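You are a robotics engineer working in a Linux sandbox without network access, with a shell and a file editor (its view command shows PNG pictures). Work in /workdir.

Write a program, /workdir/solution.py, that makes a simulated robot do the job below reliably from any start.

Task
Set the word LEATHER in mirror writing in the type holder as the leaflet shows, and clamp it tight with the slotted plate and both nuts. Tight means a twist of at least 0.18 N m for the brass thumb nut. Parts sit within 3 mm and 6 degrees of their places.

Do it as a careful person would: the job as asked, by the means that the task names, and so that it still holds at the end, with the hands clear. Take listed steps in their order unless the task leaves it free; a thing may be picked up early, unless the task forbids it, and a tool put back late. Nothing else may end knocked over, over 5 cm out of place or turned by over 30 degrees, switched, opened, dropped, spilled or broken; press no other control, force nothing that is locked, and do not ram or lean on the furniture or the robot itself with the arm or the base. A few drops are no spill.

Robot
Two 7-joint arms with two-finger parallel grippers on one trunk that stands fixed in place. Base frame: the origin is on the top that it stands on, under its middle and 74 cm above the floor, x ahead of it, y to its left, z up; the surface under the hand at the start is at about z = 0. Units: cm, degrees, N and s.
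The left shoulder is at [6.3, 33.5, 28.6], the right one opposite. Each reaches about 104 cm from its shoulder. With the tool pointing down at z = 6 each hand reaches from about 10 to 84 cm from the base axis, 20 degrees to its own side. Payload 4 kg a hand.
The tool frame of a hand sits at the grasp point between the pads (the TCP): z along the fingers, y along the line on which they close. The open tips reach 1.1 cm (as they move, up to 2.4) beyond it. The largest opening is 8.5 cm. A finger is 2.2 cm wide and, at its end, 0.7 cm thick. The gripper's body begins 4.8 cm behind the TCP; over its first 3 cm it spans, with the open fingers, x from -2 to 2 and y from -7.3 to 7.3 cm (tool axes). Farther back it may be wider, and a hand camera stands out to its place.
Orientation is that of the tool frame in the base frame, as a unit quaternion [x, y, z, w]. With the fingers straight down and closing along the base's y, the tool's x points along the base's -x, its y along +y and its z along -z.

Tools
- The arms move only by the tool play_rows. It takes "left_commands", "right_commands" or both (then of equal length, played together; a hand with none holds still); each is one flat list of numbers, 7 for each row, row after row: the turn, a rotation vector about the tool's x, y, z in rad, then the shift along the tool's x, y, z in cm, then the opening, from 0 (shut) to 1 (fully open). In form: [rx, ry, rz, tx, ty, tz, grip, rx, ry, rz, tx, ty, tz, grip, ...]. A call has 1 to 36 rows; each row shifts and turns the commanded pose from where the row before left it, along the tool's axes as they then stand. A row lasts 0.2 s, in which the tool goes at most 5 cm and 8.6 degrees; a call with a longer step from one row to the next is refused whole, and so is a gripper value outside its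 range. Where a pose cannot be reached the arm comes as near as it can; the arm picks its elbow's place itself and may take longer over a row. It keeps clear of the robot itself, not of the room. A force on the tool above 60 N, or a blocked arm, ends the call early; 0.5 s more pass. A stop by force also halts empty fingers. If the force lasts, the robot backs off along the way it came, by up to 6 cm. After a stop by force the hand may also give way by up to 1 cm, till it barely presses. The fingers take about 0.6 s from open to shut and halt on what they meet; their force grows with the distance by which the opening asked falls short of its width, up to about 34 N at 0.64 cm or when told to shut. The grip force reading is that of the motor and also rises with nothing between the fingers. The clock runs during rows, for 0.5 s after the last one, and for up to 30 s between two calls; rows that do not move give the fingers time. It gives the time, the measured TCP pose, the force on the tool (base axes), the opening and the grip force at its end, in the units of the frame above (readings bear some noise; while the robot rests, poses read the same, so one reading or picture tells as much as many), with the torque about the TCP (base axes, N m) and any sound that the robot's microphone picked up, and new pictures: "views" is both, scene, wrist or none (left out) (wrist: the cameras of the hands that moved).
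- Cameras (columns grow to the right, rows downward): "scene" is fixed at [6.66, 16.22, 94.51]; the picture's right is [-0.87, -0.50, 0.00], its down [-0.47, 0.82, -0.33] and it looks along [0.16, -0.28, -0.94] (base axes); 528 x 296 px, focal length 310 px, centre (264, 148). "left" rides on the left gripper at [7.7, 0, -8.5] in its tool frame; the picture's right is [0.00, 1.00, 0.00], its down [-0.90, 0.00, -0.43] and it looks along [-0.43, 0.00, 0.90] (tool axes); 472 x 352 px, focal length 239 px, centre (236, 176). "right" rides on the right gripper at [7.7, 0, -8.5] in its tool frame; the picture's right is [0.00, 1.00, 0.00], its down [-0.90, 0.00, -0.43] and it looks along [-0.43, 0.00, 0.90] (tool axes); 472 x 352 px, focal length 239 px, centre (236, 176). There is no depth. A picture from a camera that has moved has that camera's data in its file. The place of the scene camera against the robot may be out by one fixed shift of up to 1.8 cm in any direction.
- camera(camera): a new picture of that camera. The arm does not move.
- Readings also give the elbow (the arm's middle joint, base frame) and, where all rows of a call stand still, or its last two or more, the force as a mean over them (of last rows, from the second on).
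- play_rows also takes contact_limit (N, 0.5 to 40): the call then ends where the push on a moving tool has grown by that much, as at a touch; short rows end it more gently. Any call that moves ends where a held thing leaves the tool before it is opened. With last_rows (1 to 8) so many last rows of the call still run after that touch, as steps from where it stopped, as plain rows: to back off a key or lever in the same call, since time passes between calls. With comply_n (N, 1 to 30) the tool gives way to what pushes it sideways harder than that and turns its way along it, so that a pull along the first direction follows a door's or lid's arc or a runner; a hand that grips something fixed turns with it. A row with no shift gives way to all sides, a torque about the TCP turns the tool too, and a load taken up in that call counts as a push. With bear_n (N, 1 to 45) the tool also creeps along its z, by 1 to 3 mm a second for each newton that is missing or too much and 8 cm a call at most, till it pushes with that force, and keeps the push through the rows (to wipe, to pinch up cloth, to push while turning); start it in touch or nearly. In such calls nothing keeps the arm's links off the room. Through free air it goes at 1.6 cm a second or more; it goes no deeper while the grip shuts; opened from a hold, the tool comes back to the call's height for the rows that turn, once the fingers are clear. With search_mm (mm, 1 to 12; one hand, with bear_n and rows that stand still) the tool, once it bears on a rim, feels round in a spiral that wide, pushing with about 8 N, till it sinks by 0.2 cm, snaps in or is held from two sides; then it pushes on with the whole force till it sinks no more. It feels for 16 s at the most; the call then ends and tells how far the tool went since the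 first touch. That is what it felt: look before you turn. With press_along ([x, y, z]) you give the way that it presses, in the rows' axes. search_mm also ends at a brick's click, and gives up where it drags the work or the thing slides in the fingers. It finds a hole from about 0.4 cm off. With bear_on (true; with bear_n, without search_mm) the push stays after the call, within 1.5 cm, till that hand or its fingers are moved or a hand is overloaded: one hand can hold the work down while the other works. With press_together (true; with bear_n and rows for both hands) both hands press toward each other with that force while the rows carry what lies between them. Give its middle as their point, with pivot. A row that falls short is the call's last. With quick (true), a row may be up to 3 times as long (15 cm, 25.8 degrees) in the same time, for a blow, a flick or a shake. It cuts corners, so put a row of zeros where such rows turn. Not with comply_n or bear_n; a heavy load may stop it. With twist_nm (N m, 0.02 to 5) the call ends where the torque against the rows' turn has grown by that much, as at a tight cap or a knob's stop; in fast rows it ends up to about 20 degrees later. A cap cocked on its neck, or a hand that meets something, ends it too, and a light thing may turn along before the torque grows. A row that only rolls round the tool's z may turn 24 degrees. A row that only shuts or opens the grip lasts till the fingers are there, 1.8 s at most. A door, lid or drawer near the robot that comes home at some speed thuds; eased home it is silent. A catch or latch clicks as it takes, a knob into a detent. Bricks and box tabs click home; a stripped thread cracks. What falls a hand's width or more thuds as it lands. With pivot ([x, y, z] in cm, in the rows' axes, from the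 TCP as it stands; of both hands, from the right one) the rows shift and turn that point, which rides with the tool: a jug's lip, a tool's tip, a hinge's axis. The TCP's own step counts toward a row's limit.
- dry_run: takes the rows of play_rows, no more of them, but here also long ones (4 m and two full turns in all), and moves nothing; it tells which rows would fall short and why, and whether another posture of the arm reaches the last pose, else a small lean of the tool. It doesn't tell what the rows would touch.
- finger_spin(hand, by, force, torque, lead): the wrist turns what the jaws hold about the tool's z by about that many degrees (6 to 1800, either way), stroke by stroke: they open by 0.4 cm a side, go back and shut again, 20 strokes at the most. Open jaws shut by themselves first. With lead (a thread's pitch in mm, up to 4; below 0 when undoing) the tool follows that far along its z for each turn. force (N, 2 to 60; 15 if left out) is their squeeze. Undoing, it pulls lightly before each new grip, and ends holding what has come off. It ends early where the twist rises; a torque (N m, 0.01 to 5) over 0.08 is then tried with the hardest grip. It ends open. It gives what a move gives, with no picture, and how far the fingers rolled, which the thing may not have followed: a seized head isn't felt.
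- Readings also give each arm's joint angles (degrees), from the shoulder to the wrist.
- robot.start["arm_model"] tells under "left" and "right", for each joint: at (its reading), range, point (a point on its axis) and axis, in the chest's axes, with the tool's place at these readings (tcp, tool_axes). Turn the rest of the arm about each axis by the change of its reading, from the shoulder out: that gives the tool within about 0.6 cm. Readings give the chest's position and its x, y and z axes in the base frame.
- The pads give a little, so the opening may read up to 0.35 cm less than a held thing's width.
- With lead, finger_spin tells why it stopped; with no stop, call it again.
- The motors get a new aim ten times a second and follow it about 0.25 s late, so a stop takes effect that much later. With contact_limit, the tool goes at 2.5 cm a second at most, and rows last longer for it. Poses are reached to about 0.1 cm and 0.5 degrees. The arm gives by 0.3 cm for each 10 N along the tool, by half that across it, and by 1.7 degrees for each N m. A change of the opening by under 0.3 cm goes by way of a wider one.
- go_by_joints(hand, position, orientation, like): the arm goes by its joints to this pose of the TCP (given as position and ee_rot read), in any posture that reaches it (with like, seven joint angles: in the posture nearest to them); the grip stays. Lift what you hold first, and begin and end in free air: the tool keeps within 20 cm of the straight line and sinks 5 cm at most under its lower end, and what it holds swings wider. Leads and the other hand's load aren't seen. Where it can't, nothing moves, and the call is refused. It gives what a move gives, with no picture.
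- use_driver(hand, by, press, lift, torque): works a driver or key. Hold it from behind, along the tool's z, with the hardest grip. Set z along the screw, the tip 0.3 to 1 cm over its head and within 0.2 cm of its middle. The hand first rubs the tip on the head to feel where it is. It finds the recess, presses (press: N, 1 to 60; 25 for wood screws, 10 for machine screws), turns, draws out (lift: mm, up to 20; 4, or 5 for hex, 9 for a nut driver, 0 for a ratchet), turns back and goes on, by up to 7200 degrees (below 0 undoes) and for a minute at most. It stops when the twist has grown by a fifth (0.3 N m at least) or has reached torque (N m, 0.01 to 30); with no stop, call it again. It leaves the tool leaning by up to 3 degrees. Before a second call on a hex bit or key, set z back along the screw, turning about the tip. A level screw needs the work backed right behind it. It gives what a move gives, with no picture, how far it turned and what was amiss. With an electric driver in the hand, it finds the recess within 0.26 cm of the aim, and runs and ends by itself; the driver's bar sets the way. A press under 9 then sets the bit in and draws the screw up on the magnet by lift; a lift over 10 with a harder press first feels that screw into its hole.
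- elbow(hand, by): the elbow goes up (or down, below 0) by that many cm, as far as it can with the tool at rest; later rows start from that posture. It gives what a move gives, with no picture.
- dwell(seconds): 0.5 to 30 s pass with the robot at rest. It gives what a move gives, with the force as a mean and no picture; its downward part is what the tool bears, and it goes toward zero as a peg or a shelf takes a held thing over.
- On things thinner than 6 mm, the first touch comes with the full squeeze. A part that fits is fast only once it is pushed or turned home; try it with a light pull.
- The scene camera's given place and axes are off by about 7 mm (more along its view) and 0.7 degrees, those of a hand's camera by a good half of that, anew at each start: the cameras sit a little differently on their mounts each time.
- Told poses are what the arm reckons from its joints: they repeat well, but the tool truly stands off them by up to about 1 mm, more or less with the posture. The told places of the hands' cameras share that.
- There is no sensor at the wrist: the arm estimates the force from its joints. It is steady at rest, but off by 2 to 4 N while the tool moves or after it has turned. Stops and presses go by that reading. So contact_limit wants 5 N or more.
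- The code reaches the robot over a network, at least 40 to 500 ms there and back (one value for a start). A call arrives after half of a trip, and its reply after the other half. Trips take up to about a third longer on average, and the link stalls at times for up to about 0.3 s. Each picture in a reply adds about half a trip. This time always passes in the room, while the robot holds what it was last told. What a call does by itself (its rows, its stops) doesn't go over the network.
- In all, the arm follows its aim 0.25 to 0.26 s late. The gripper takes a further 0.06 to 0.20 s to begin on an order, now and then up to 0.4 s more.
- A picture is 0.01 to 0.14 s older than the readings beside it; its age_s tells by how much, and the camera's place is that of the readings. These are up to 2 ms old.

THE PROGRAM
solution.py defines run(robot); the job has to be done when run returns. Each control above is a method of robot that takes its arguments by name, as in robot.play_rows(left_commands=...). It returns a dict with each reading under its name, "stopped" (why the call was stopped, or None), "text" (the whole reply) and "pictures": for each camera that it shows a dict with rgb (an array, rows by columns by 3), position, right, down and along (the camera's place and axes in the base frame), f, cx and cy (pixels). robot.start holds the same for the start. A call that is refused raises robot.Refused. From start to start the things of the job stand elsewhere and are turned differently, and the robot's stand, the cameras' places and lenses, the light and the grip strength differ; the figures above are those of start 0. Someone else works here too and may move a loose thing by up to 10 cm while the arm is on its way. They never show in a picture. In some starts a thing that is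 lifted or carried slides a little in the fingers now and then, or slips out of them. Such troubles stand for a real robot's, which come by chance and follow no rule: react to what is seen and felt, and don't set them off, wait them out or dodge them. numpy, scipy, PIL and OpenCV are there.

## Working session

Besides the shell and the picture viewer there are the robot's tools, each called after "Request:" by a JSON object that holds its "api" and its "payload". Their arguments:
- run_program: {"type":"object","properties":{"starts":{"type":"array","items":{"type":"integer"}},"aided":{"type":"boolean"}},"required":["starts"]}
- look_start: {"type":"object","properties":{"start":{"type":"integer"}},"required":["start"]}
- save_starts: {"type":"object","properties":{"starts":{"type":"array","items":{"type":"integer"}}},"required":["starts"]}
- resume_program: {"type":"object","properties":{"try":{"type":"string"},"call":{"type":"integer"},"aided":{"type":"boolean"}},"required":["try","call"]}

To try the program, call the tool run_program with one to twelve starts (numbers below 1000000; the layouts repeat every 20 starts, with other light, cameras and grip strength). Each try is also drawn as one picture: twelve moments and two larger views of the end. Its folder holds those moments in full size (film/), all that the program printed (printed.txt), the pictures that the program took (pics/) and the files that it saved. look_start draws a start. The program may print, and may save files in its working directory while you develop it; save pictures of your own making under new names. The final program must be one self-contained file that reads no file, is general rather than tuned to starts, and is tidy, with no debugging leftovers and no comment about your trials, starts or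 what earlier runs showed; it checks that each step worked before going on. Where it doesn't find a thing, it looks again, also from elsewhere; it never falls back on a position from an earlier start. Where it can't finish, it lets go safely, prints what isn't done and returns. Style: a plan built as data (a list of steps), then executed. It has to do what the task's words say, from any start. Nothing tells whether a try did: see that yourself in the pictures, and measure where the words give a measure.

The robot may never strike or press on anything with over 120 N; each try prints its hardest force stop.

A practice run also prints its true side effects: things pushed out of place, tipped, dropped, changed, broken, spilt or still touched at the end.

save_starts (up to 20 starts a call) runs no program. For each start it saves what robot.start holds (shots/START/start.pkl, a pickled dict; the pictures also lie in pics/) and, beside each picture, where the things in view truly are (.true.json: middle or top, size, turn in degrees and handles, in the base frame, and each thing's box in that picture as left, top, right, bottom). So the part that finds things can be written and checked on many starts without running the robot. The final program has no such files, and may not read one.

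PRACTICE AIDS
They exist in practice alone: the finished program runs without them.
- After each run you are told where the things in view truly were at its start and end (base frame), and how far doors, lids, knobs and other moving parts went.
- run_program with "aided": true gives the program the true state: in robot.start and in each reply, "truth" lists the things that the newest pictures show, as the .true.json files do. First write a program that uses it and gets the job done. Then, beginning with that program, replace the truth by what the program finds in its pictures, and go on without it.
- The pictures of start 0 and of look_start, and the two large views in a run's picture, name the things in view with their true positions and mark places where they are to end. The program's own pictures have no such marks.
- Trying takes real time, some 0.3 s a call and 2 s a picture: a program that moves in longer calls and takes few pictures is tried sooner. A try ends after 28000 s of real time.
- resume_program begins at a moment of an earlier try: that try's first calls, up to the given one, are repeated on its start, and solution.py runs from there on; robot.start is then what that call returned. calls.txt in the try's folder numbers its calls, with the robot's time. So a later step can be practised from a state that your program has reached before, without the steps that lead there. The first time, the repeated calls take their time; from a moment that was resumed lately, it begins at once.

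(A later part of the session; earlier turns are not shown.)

```bash
cd /workdir && ls -la . src dev runs && cat src/a_geometry.py src/b_shapes.py
```

```text
.:
total 44
drwxr-xr-x  8 agent agent 4096 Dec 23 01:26 .
drwxr-xr-x 22 root  root  4096 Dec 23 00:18 ..
drwxr-xr-x  2 agent agent 4096 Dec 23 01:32 dev
drwxr-xr-x  2 agent agent 4096 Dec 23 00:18 pics
drwxr-xr-x 31 agent agent 4096 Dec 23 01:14 runs
drwxr-xr-x 22 agent agent 4096 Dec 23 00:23 shots
-rw-r--r--  1 agent agent 6734 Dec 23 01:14 solution.py
drwxr-xr-x  2 agent agent 4096 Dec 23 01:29 src
drwxr-xr-x  3 agent agent 4096 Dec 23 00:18 start0

dev:
total 9316
drwxr-xr-x 2 agent agent    4096 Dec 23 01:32 .
drwxr-xr-x 8 agent agent    4096 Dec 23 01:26 ..
-rw-r--r-- 1 agent agent   59951 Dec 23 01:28 a.png
-rw-r--r-- 1 agent agent 1810385 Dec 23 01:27 b.png
-rw-r--r-- 1 agent agent    2125 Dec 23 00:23 base0.py
-rw-r--r-- 1 agent agent    3556 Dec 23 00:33 base1.py
-rw-r--r-- 1 agent agent 2599281 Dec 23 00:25 c.png
-rw-r--r-- 1 agent agent    3399 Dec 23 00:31 cal004.pkl
-rw-r--r-- 1 agent agent    7349 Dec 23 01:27 cal007.pkl
-rw-r--r-- 1 agent agent    8219 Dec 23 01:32 cams007.pkl
-rw-r--r-- 1 agent agent    5547 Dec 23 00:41 exp1.py
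-rw-r--r-- 1 agent agent    1008 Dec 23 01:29 lib.py
-rw-r--r-- 1 agent agent 2445376 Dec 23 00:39 m0.png
-rw-r--r-- 1 agent agent 2508751 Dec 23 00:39 m1.png
-rw-r--r-- 1 agent agent    1780 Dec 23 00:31 met.py
-rw-r--r-- 1 agent agent     940 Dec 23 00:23 mont.py
-rw-r--r-- 1 agent agent     634 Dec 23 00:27 show.py
-rw-r--r-- 1 agent agent    1006 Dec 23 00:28 t1.py
-rw-r--r-- 1 agent agent    5716 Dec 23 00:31 t2.py
-rw-r--r-- 1 agent agent    1606 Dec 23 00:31 t3.py
-rw-r--r-- 1 agent agent     696 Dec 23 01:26 t4.py
-rw-r--r-- 1 agent agent    5001 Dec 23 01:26 t5.py
-rw-r--r-- 1 agent agent    2592 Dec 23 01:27 t6.py
-rw-r--r-- 1 agent agent    1422 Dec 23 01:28 t7.py
-rw-r--r-- 1 agent agent    2427 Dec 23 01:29 t8.py

runs:
total 124
drwxr-xr-x 31 agent agent 4096 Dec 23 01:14 .
drwxr-xr-x  8 agent agent 4096 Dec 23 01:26 ..
drwxr-xr-x  3 agent agent 4096 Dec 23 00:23 002_start1
drwxr-xr-x  4 agent agent 4096 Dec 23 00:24 003_start16
drwxr-xr-x  4 agent agent 4096 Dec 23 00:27 004_start16
drwxr-xr-x  4 agent agent 4096 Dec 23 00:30 005_start16
drwxr-xr-x  4 agent agent 4096 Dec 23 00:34 006_start0
drwxr-xr-x  4 agent agent 4096 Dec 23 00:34 006_start4
drwxr-xr-x  4 agent agent 4096 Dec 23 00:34 006_start7
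drwxr-xr-x  4 agent agent 4096 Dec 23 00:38 007_start20
drwxr-xr-x  4 agent agent 4096 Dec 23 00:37 007_start21
drwxr-xr-x  4 agent agent 4096 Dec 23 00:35 007_start22
drwxr-xr-x  4 agent agent 4096 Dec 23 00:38 007_start24
drwxr-xr-x  4 agent agent 4096 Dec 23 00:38 007_start26
drwxr-xr-x  4 agent agent 4096 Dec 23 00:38 007_start27
drwxr-xr-x  4 agent agent 4096 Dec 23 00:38 007_start31
drwxr-xr-x  4 agent agent 4096 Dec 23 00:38 007_start32
drwxr-xr-x  4 agent agent 4096 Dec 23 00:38 007_start35
drwxr-xr-x  4 agent agent 4096 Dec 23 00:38 007_start37
drwxr-xr-x  4 agent agent 4096 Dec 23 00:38 007_start38
drwxr-xr-x  4 agent agent 4096 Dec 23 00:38 007_start39
drwxr-xr-x  4 agent agent 4096 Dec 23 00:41 008_start0
drwxr-xr-x  4 agent agent 4096 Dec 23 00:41 008_start1
drwxr-xr-x  4 agent agent 4096 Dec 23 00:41 008_start10
drwxr-xr-x  4 agent agent 4096 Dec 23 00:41 008_start9
drwxr-xr-x  4 agent agent 4096 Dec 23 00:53 009_start0
drwxr-xr-x  4 agent agent 4096 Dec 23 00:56 009_start1
drwxr-xr-x  4 agent agent 4096 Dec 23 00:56 009_start10
drwxr-xr-x  4 agent agent 4096 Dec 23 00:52 009_start9
drwxr-xr-x  4 agent agent 4096 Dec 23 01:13 010_start10
drwxr-xr-x  4 agent agent 4096 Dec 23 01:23 011_start10

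src:
total 36
drwxr-xr-x 2 agent agent  4096 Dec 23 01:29 .
drwxr-xr-x 8 agent agent  4096 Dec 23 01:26 ..
-rw-r--r-- 1 agent agent  4086 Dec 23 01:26 a_geometry.py
-rw-r--r-- 1 agent agent  5042 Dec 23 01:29 b_shapes.py
-rw-r--r-- 1 agent agent 14807 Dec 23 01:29 c_vision.py
"""Set LEATHER in mirror writing in the type holder; clamp it with the plate and both nuts.

Units are cm and degrees. A pose is a 4 x 4 matrix. The holder's frame has X along the word
toward its first letter, Y away from the red bar and Z up; a type that is set has the same axes.
"""
from dataclasses import dataclass
from functools import lru_cache
from itertools import combinations, product

import cv2
import numpy as np
from numpy.linalg import inv, norm
from scipy.optimize import least_squares, minimize
from scipy.spatial.transform import Rotation


# ------------------------------------------------------------------------------- geometry

def turn(x=0, y=0, z=0):
    """The pose that is turned by this rotation vector."""
    pose = np.eye(4)
    pose[:3, :3] = cv2.Rodrigues(np.radians([x, y, z]))[0]
    return pose


def shift(x=0, y=0, z=0):
    pose = np.eye(4)
    pose[:3, 3] = x, y, z
    return pose


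def nudge(six):
    return shift(*six[:3]) @ turn(*six[3:6])


def flat(x, y, z=0, yaw=0):
    return shift(x, y, z) @ turn(z=yaw)


def angles(pose):
    return Rotation.from_matrix(pose[:3, :3]).as_rotvec(degrees=True)


def heading(pose):
    return np.degrees(np.arctan2(pose[1, 0], pose[0, 0]))


def lean(pose):
    return np.degrees(np.arccos(np.clip(pose[2, 2], -1, 1)))


def put(pose, points):
    """Points given in the pose's frame, in the frame that the pose is given in."""
    return np.asarray(points, float) @ pose[:3, :3].T + pose[:3, 3]


def apart(a, b):
    """The level distance between two points."""
    return norm(np.asarray(a)[:2] - np.asarray(b)[:2])


SIGNS = np.array(list(product((-1, 1), repeat=3)), float)


@dataclass
class Box:
    pose: np.ndarray
    half: np.ndarray

    def at(self, pose):
        return Box(pose @ self.pose, self.half)

    def corners(self):
        return put(self.pose, SIGNS * self.half)

    def distance(self, points):
        """Signed distance from the surface."""
        out = abs((points - self.pose[:3, 3]) @ self.pose[:3, :3]) - self.half
        return norm(np.maximum(out, 0), axis=-1) + np.minimum(out.max(-1), 0)

    def entry(self, eye, points, margin=0.0):
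        """Where the rays from the eye enter the box: 1 at the points, inf where they miss."""
        back = inv(self.pose)
        start = put(back, eye)
        rays = put(back, points) - start + 1e-9
        a, b = (-self.half - margin - start) / rays, (self.half + margin - start) / rays
        near, far = np.minimum(a, b).max(-1), np.maximum(a, b).min(-1)
        return np.where((near < far) & (far > 0), near, np.inf)


def box(x, y, z):
    """A box from its span along each axis; a single number spans both sides of zero."""
    spans = np.array([s if np.ndim(s) else (-s, s) for s in (x, y, z)], float)
    return Box(shift(*spans.mean(1)), abs(spans[:, 1] - spans[:, 0]) / 2)


def line(a, b, spacing=0.3):
    """Points along a straight edge, each followed by the edge's direction."""
    a, b = np.array(a, float), np.array(b, float)
    length = norm(b - a)
    count = int(np.clip(length / spacing, 2, 30))
    share = (np.arange(count) + 1) / (count + 1)
    return np.c_[a + share[:, None] * (b - a), np.tile((b - a) / length, (count, 1))]


def circle(centre, radius, count):
    a = np.arange(count) * 2 * np.pi / count
    return np.c_[centre + radius * np.c_[np.cos(a), np.sin(a), 0 * a], -np.sin(a), np.cos(a), 0 * a]


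def silhouette(boxes, eye, spacing=0.3):
    """Edge points on the outline that the boxes together show to the eye."""
    edges = []
    for one in boxes:
        local, corners = put(inv(one.pose), eye), one.corners()
        for i, j in combinations(range(8), 2):
            shared = SIGNS[i] == SIGNS[j]
            if shared.sum() == 2 and (local * SIGNS[i] > one.half)[shared].sum() == 1:
                edge = line(corners[i], corners[j], spacing)
                for other in boxes:
                    if other is not one:
                        edge = edge[np.isinf(other.entry(eye, edge[:, :3], 0.03))]
                edges.append(edge)
    return np.vstack(edges)


# --------------------------------------------------------------------------------- shapes

WORD = "LEATHER"
NUT, PLATE = "nut", "plate"

# For each letter: the width of its type, and its mirrored strokes on a square from -1 to 1.
FONT = {
    "L": (1.2, [[(1, 1), (1, -1), (-1, -1)]]),
    "E": (1.3, [[(-1, 1), (1, 1), (1, -1), (-1, -1)], [(1, 0), (-0.6, 0)]]),
    "A": (1.7, [[(-1, -1), (0, 1), (1, -1)], [(-0.6, -0.4), (0.6, -0.4)]]),
    "T": (1.4, [[(-1, 1), (1, 1)], [(0, 1), (0, -1)]]),
    "H": (1.6, [[(-1, -1), (-1, 1)], [(1, -1), (1, 1)], [(-1, 0), (1, 0)]]),
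    "R": (1.5, [[(1, -1), (1, 1), (-0.5, 1), (-1, 0.7), (-1, 0.35), (-0.5, 0.04), (1, 0.04)],
                [(0.1, 0.04), (-1, -1)]]),
    "M": (2.0, [[(-1, -1), (-1, 1), (0, -0.4), (1, 1), (1, -1)]]),
    "V": (1.8, [[(-1, 1), (0, -1), (1, 1)]]),
}
GLYPH_HEIGHT = 2.77
NUT_RADIUS, NUT_HEIGHT, NUT_BORE = 1.27, 1.1, 0.32
PLATE_HEIGHT, PLATE_BORE, SLOT = 0.5, 0.37, (5.2, 0.99)

HOLDER_HEIGHT, POCKET_FLOOR, POCKET_END = 2.23, 1.6, 5.14
STUD_X, STUD_HEIGHT = 8.6, 3.8
HOLDER = [box(10.5, 2.4, (0, HOLDER_HEIGHT)), box(12.7, 1.2, (0, 0.4))]
RED_BAR = box(5, (-3.6, -2.4), (0, 1.5))
STUDS = [box(0.3, 0.3, (0, STUD_HEIGHT)).at(shift(x)) for x in (STUD_X, -STUD_X)]
BOARD = box(11.2, 5, (0, 1))
PLATE_REST = box(7, 2.8, (-1.4, 0.4))
MAST = box(4.5, 4.5, (0, 100))

DOWN = turn(y=180)
CAMERA = shift(7.69, 0, -8.48) @ turn(z=90) @ turn(x=-25.5)


@lru_cache(None)
def solids(kind):
    """A part as boxes in its own frame, which lies in the middle of its underside."""
    if kind == PLATE:
        return [box(10, 2, (0, PLATE_HEIGHT))]
    if kind == NUT:
        return [box(1.26, 0.73, (0, NUT_HEIGHT)).at(turn(z=a)) for a in (0, 60, 120)]
    half = FONT[kind][0] / 2
    return [box(half, 0.9, (0.6, 2.7)), box(half, 1.2, (0, 0.6))]


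@dataclass(eq=False)
class Part:
    kind: str
    pose: np.ndarray
    seen_from: float = 0.0

    @property
    def middle(self):
        return put(self.pose, solids(self.kind)[0].pose[:3, 3])

    @property
    def fallen(self):
        return lean(self.pose) > 35

    def boxes(self):
        return [one.at(self.pose) for one in solids(self.kind)]

    def corners(self):
        return np.vstack([one.corners() for one in self.boxes()])


def tips(opening):
    """How far the finger tips reach beyond the TCP."""
    return np.sqrt(5.68 ** 2 - (opening / 2 - 0.544) ** 2) - 3.2


def finger_boxes(opening):
    tip, inner = tips(opening), opening / 2
    layers = [(1.1, 0.75, 0, 3.8), (0.8, 1.35, 0.3, 3.8), (1.9, 1.45, 3.5, 7), (1.4, 3.3, 4.0, 7)]
    return [box(half, (side * inner, side * (inner + thick)), (tip - high, tip - low))
            for half, thick, low, high in layers for side in (-1, 1)]


def surface(boxes, spacing):
    """Points all over the boxes."""
    points = []
    for one in boxes:
        counts = np.ceil(2 * one.half / spacing).astype(int) + 1
        grid = np.array(list(product(*[np.linspace(-1, 1, n) for n in counts])))
        points.append(put(one.pose, grid[abs(grid).max(1) == 1] * one.half))
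    return np.vstack(points)


PALM = [box(2, 7.3, (-8.5, -3.5)), box(4.5, 4.5, (-32, -7.5)), box((3, 9.5), 2.2, (-12, -8))]


@lru_cache(None)
def hand_points(opening):
    fingers = finger_boxes(opening)
    return np.vstack([surface(fingers[:4], 0.6), surface(fingers[4:], 1.5), surface(PALM, 3.5)])


def holder_outline(eye):
    body, bar = silhouette(HOLDER, eye), silhouette([RED_BAR], eye)
    return np.vstack([body[RED_BAR.entry(eye, body[:, :3], 0.1) > 1],
                      bar[HOLDER[0].entry(eye, bar[:, :3], -0.02) > 1]])


def plate_outline(eye):
    (x, y), z = SLOT, PLATE_HEIGHT
    edges = [silhouette(solids(PLATE), eye)]
    for s in (-1, 1):
        edges += [line((-x, s * y, z), (x, s * y, z)), line((s * x, -y, z), (s * x, y, z), 0.15),
                  circle((s * STUD_X, 0, z), PLATE_BORE, 16)]
    return np.vstack(edges)


def nut_outline(eye):
    low = circle((0, 0, 0), NUT_RADIUS, 36)
    facing = low[:, :2] @ eye[:2] > 1.5 * NUT_RADIUS ** 2
    low[~facing, 2] = NUT_HEIGHT
    return np.vstack([low, circle((0, 0, NUT_HEIGHT), NUT_BORE, 20)])


def grid(half_x, half_y, step):
    nx, ny = int(half_x / step), int(half_y / step)
    x, y = np.meshgrid(np.arange(-nx, nx + 1) * step, np.arange(-ny, ny + 1) * step)
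    return np.dstack([x, y, 0 * x])


@lru_cache(None)
def face(kind, step):
    """Points on the top of a type or nut, and how far each lies inside the bright metal."""
    if kind == NUT:
        points = grid(0.85, 0.85, step)
        return points, norm(points, axis=2) - NUT_BORE
    width, strokes = FONT[kind]
    points = grid(width / 2 - 0.01, 0.86, step)
    inside = []
    for stroke in strokes:
        knots = np.array(stroke) * (width / 2 - 0.25, 0.63)
        for a, b in zip(knots, knots[1:]):
            pose = flat(*(a + b) / 2, yaw=np.degrees(np.arctan2(*(b - a)[::-1])))
            inside.append(-box(norm(b - a) / 2 + 0.13, 0.135, 1).at(pose).distance(points))
    return points, np.max(inside, axis=0)
```

```bash
cd /workdir && cat src/c_vision.py
```

```text
# --------------------------------------------------------------------------------- vision

class Camera:
    """What is learnt about a hand camera: how it sits on its mount, and the table's hue in it."""

    def __init__(self):
        self.mount = np.eye(4)
        self.table_hue = None


def sample(image, pixels):
    shape = pixels.shape[:-1]
    table = pixels.reshape(shape[0], -1, 2).astype(np.float32)
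    return cv2.remap(image, table, None, cv2.INTER_LINEAR).reshape(shape + image.shape[2:])


def fill(image, pixels, value):
    hull = cv2.convexHull(np.round(np.clip(pixels, -2000, 2000) * 16).astype(np.int32))
    cv2.fillConvexPoly(image, hull, value, shift=4)


class View:
    """A hand camera's picture. Hue is the pair log(R/G), log(G/B), which shade does not alter."""

    def __init__(self, picture, camera, opening):
        axes = np.c_[picture["right"], picture["down"], picture["along"]]
        self.told = shift(*picture["position"]) @ turn(*angles(axes))
        self.tool = self.told @ inv(CAMERA)
        self.camera, self.focal = camera, picture["f"]
        self.centre = np.array([picture["cx"], picture["cy"]]) - 0.5
        self.rgb = picture["rgb"].astype(np.float32)
        self.light = self.rgb[..., :2].mean(2)
        self.clear = np.pad(np.ones_like(self.light[3:-3, 3:-3]), 3)
        for one in finger_boxes(opening):
            fill(self.clear, self.project(Box(self.tool @ one.pose, one.half + 0.12).corners()), 0)
        logs = np.log(cv2.GaussianBlur(self.rgb, (0, 0), 0.7) + 8)
        self.hue = logs[..., :2] - logs[..., 1:]
        self.usual_hue = np.median(self.hue[self.light > np.median(self.light)], axis=0)

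    @property
    def pose(self):
        return self.told @ self.camera.mount

    @property
    def eye(self):
        return self.pose[:3, 3]

    def tint(self):
        """The hue against the table's."""
        table = self.usual_hue if self.camera.table_hue is None else self.camera.table_hue
        return (self.hue - table) * self.clear[..., None]

    def brass(self):
        """From 0 to 1: brass is yellower than wood and stronger in colour than the table."""
        red, yellow = np.moveaxis(self.tint(), 2, 0)
        sure = np.minimum((yellow - 1.4 * red - 0.02) / 0.1, (yellow - 0.08) / 0.2)
        return np.clip(np.minimum(sure, (self.light - 12) / 10), 0, 1)

    def bare_table(self):
        tint = cv2.blur(self.tint(), (3, 3))
        return (abs(tint).max(2) < 0.05) * self.clear

    def pixels(self, local):
        return local[..., :2] / np.maximum(local[..., 2:], 0.1) * self.focal + self.centre

    def project(self, points):
        return self.pixels(put(inv(self.pose), points))

    def rays(self, pixels):
        rays = np.c_[(pixels - self.centre) / self.focal, np.ones(len(pixels))] @ self.pose[:3, :3].T
        return rays / norm(rays, axis=1, keepdims=True)

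    def at(self, image, points):
        return sample(image, self.project(points))

    def shows(self, point, size=1.0):
        return self.at(self.clear, point + SIGNS * size).min() > 0.99


def hunt(view, image, patterns, step, centre, radius, yaws):
    """Correlate level patterns with the picture round a point: the best (score, pose) of each."""
    margin = max(max(pattern.shape) for pattern in patterns) * step / 2
    points = grid(radius + margin, radius + margin, step)
    size, poses = len(points), [flat(*centre, yaw) for yaw in yaws]
    stack = np.vstack([sample(image, view.pixels(put(inv(view.pose) @ p, points))) for p in poses])
    stack += np.random.default_rng(0).normal(0, 0.05 * stack.std() + 1e-3, stack.shape)
    found = []
    for pattern in patterns:
        score = cv2.matchTemplate(stack, pattern.astype(np.float32), cv2.TM_CCOEFF_NORMED)
        x = (np.arange(score.shape[1]) + (pattern.shape[1] - size) / 2) * step
        y = (np.arange(score.shape[0]) % size + (pattern.shape[0] - size) / 2) * step
        score[np.hypot(x, y[:, None]) > radius] = -1
        row, column = np.unravel_index(score.argmax(), score.shape)
        found.append((score[row, column], poses[row // size] @ shift(x[column], y[row])))
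    return found


def find_edges(image, pixels, normals, reach, least):
    """How far along each normal the nearest clear edge lies, and whether there is one."""
    steps = np.arange(-reach - 1, reach + 1.01, 0.25)
    along = np.array([[-1], [0], [1]]) * (normals[:, ::-1] * (1, -1))[:, None, None]
    profile = sample(image, pixels[:, None, None] + along
                     + steps[:, None, None] * normals[:, None, None]).mean(2)
    slope, steps = norm(profile[:, 4:] - profile[:, :-4], axis=2), steps[2:-2]
    peaks = np.pad(slope[:, 1:-1] >= np.maximum(slope[:, 2:], slope[:, :-2]), ((0, 0), (1, 1)))
    worth = np.minimum(slope, 4 * least + 0.2 * slope) * np.exp(-0.5 * (steps / reach) ** 2)
    best = (worth * peaks).argmax(1)
    top = slope[np.arange(len(best)), best]
    weight = np.maximum(slope - 0.4 * top[:, None], 0) * (abs(steps - steps[best, None]) < 1.01)
    return weight @ steps / (weight.sum(1) + 1e-9), (best > 0) & (top > least)


def fit_outline(views, outline, pose, doubt, reaches=(6, 4, 3, 2, 1.5), mount_doubt=1e-6):
    """Pull an outline on to the pictures' edges: by hue from afar, by brightness at the last.

    Gives the pose and the share of the outline that lies on edges. With a mount_doubt, the
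    camera's place on its mount is corrected along with the pose.
    """
    doubt, state = np.r_[doubt, [mount_doubt] * 6], np.zeros(12)

    def seen(view, state):
        return inv(view.pose @ nudge(state[6:])) @ pose @ nudge(state)

    for reach in reaches:
        slopes, misses, total = [], [], 0
        for view in views:
            now = seen(view, state)
            edges = outline(inv(now)[:3, 3])
            edges = edges[sample(view.clear, view.pixels(put(now, edges[:, :3]))) > 0.99]
            if not len(edges):
                continue
            points = edges[:, :3]
            pixels = view.pixels(put(now, points))
            along = view.pixels(put(now, points + 0.01 * edges[:, 3:])) - pixels + 1e-9
            normals = along[:, ::-1] * (-1, 1) / norm(along, axis=1, keepdims=True)
            image, least = (view.hue, 0.025) if reach > 2.5 else (view.rgb, 8)
            miss, good = find_edges(image, pixels, normals, reach, least)
            moved = [view.pixels(put(seen(view, state + step), points)) for step in np.eye(12) / 1e3]
            slopes += list(1e3 * ((moved - pixels) * normals).sum(2).T[good])
            misses += list(miss[good])
            total += len(edges)
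        if len(misses) < 20:
            return pose, 0.0
        slopes, misses, change = np.array(slopes), np.array(misses), np.zeros(12)
        for scale in (1, 0.7, 0.5, 0.35, 0.25, 0.25):
            weighted = slopes.T / (1 + ((slopes @ change - misses) / (scale * reach)) ** 2) ** 2
            change = np.linalg.solve(weighted @ slopes + np.diag(doubt ** -2.0),
                                     weighted @ misses - state / doubt ** 2)
        state += change
    views[0].camera.mount = views[0].camera.mount @ nudge(state[6:])
    return pose @ nudge(state), (abs(slopes @ change - misses) < 0.8).sum() / total


def unit(values):
    values = np.ravel(values) - np.mean(values)
    return values / (norm(values) + 1e-6)


def fit_glyph(views, letter, pose, doubt):
    """Lay a type's glyph on to the pictures. Gives the pose and the poorest correlation."""
    points, inside = face(letter, 0.05)
    top, doubt = pose @ shift(z=GLYPH_HEIGHT), np.array(doubt, float)
    steps = np.diag([0.02, 0.02, 0.02, 1.5, 1.5, 1.5])
    state = np.zeros(6)
    patterns = [unit(np.tanh(inside / (0.02 + 0.6 * norm(view.eye - top[:3, 3]) / view.focal)))
                for view in views]

    def seen(state):
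        return [unit(view.at(view.light, put(top @ nudge(state), points))) for view in views]

    for _ in range(12):
        slopes = np.array([(np.hstack(seen(state + s)) - np.hstack(seen(state - s))) / (2 * s.max())
                           for s in steps]) * 40
        misses = (np.hstack(patterns) - np.hstack(seen(state))) * 40
        state += np.linalg.solve(slopes @ slopes.T + np.diag(doubt ** -2),
                                 slopes @ misses - state / doubt ** 2)
    return top @ nudge(state) @ shift(z=-GLYPH_HEIGHT), min(map(np.dot, patterns, seen(state)))


def read_type(view, top, radius, letters=tuple(FONT)):
    """The standing type whose glyph lies near this point, or None."""
    patterns = [np.tanh(face(letter, 0.1)[1] / 0.1) for letter in letters]
    found = hunt(view, view.light, patterns, 0.1, top, radius, range(0, 360, 10))
    fits = []
    for (score, pose), letter in sorted(zip(found, letters), key=lambda f: -f[0][0])[:3]:
        if score > 0.6:
            pose = pose @ shift(z=-GLYPH_HEIGHT)
            fits.append((*fit_glyph([view], letter, pose, (0.3, 0.3, 0.1, 2, 2, 10)), letter))
    fits.sort(key=lambda fit: -fit[1])
    if not fits or fits[0][1] < 0.85 or (len(fits) > 1 and fits[1][1] > fits[0][1] - 0.05):
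        return None
    pose, _, letter = fits[0]
    return Part(letter, pose, norm(view.eye - top))


def read_nut(view, top, radius):
    """The flat nut whose bore lies near this point, or None."""
    score, pose = hunt(view, view.light, [np.tanh(face(NUT, 0.1)[1] / 0.1)], 0.1, top, radius, [0])[0]
    if score < 0.7:
        return None
    pose, share = fit_outline([view], nut_outline, pose @ shift(z=-NUT_HEIGHT),
                              (0.3, 0.3, 0.2, 1, 1, 0.01), (2.5, 2, 1.5))
    return Part(NUT, pose, norm(view.eye - top)) if share > 0.7 else None


def brass_spots(view, height=1.4):
    """Where the picture shows brass: points at about a part's height."""
    brass = (view.brass() > 0.5).astype(np.uint8)
    joined = cv2.morphologyEx(brass, cv2.MORPH_CLOSE, np.ones((5, 5)))
    _, _, stats, middles = cv2.connectedComponentsWithStats(joined)
    spots = []
    for area, ray in zip(stats[1:, cv2.CC_STAT_AREA], view.rays(middles[1:])):
        if ray[2] < -0.45:
            distance = (height - view.eye[2]) / ray[2]
            if area * (distance * (ray @ view.pose[:3, 2]) / view.focal) ** 2 > 0.8:
                spots.append(view.eye + distance * ray)
    return spots


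def paint(points, *layers):
    """A picture of boxes from above: each layer is a box and its tint."""
    image = np.zeros(points.shape[:2] + (2,))
    for one, tint in layers:
        image[one.distance(points + (0, 0, one.pose[2, 3])) < 0] = tint
    return cv2.GaussianBlur(image, (0, 0), 0.7)


STEEL_TINT, RED_TINT, WOOD_TINT = (-0.08, -0.2), (0.3, -0.1), (0.3, 0.3)


def hunt_shape(view, layers, height, yaws, centre=None, radius=45, hide=()):
    """Where a large flat shape best fits the picture's tints: (score, pose of its top)."""
    tint = np.clip(cv2.GaussianBlur(view.tint(), (0, 0), 1), -0.3, 0.3)
    for one in hide:
        fill(tint, view.project(one.corners()), 0)
    centre = view.tool[:2, 3] if centre is None else centre[:2]
    pattern = paint(grid(*np.max([one.half[:2] for one, _ in layers], axis=0) + 2, 0.4), *layers)
    return hunt(view, tint, [pattern], 0.4, (*centre, height), radius, yaws)[0]


def find_holder(view):
    layers = [(one, STEEL_TINT) for one in HOLDER] + [(RED_BAR, RED_TINT)]
    score, pose = hunt_shape(view, layers, 1.5, range(0, 360, 6))
    pose, share = fit_outline([view], holder_outline, pose @ shift(z=-1.5), (1, 1, 0.5, 0.3, 0.3, 4))
    return flat(*pose[:2, 3], 0, heading(pose)) if score > 0.6 and share > 0.6 else None


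def find_plate(view, hide, centre=None, radius=45):
    layers = [(solids(PLATE)[0], STEEL_TINT), (box(*SLOT, 1), (0.1, 0.1))]
    hide = list(hide)
    for _ in range(2):
        score, pose = hunt_shape(view, layers, 1.5, range(0, 180, 4), centre, radius, hide)
        if score < 0.4:
            break
        fitted, share = fit_outline([view], plate_outline, pose @ shift(z=-PLATE_HEIGHT),
                                    (1, 1, 0.7, 0.5, 0.5, 4), (10, 6, 4, 3, 2, 1.5))
        if share > 0.7 and -0.7 < fitted[2, 3] < 4:
            return Part(PLATE, fitted, norm(view.eye - fitted[:3, 3]))
        hide.append(solids(PLATE)[0].at(pose))
    return None


def meeting(eyes, rays):
    """The point nearest to all rays, and its largest distance from one."""
    across = np.array([np.eye(3) - np.outer(ray, ray) for ray in rays])
    point = np.linalg.lstsq(across.sum(0), np.einsum("nij,nj->i", across, eyes), rcond=None)[0]
    return point, max(norm(a @ (point - eye)) for a, eye in zip(across, eyes))


def find_leaflet(views):
    """The leaning leaflet as a box, from the print that shows in several pictures, or None."""
    sift, marks, points = cv2.SIFT_create(contrastThreshold=0.02), [], []
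    for view in views:
        keys, looks = sift.detectAndCompute(view.light.astype(np.uint8), view.clear.astype(np.uint8))
        if len(keys) > 1:
            marks.append((view.eye, view.rays(np.array([key.pt for key in keys])), looks))
    for (eye_a, rays_a, looks_a), (eye_b, rays_b, looks_b) in combinations(marks, 2):
        for best, second in cv2.BFMatcher().knnMatch(looks_a, looks_b, k=2):
            a, b = rays_a[best.queryIdx], rays_b[best.trainIdx]
            if best.distance < 0.8 * second.distance and a @ b < 0.99:
                point, miss = meeting([eye_a, eye_b], [a, b])
                if miss < 0.15 and 3.5 < point[2] < 30:
                    points.append(point)
    if len(points) < 20:
        return None
    points, chance, on_sheet = np.array(points), np.random.default_rng(0), []
    for _ in range(500):
        a, b, c = chance.choice(points, 3, replace=False)
        normal = np.cross(b - a, c - a)
        near = points[abs((points - a) @ normal) < 0.3 * norm(normal)]
        if abs(normal[2]) < 0.8 * norm(normal) and len(near) > len(on_sheet):
            on_sheet = near
    if len(on_sheet) < 20:
        return None
    middle = on_sheet.mean(0)
    normal = np.linalg.svd(on_sheet - middle, full_matrices=False)[2][2]
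    normal *= np.sign(normal @ (views[0].eye - middle))
    level = np.cross((0, 0, 1), normal) / norm(normal[:2])
    up = np.cross(normal, level)
    pose = shift(*middle - up * middle[2] / up[2])
    pose[:3, :3] = np.c_[level, up, normal]
    ends, tables = [], [view.bare_table() for view in views]
    for way, start in zip((-1, 1), np.percentile((on_sheet - middle) @ level, (5, 95))):
        x = start + way * np.arange(0, 40, 0.5)
        probes = put(pose, [[(a, height, 0) for height in (1, 2, 3, 4)] for a in x])
        beyond = np.any([view.at(t, probes).min(1) > 0.9 for view, t in zip(views, tables)], axis=0)
        ends.append(x[beyond.argmax() if beyond.any() else -1])
    return box(ends, (0, 31), (-3, 0.3)).at(pose)
```

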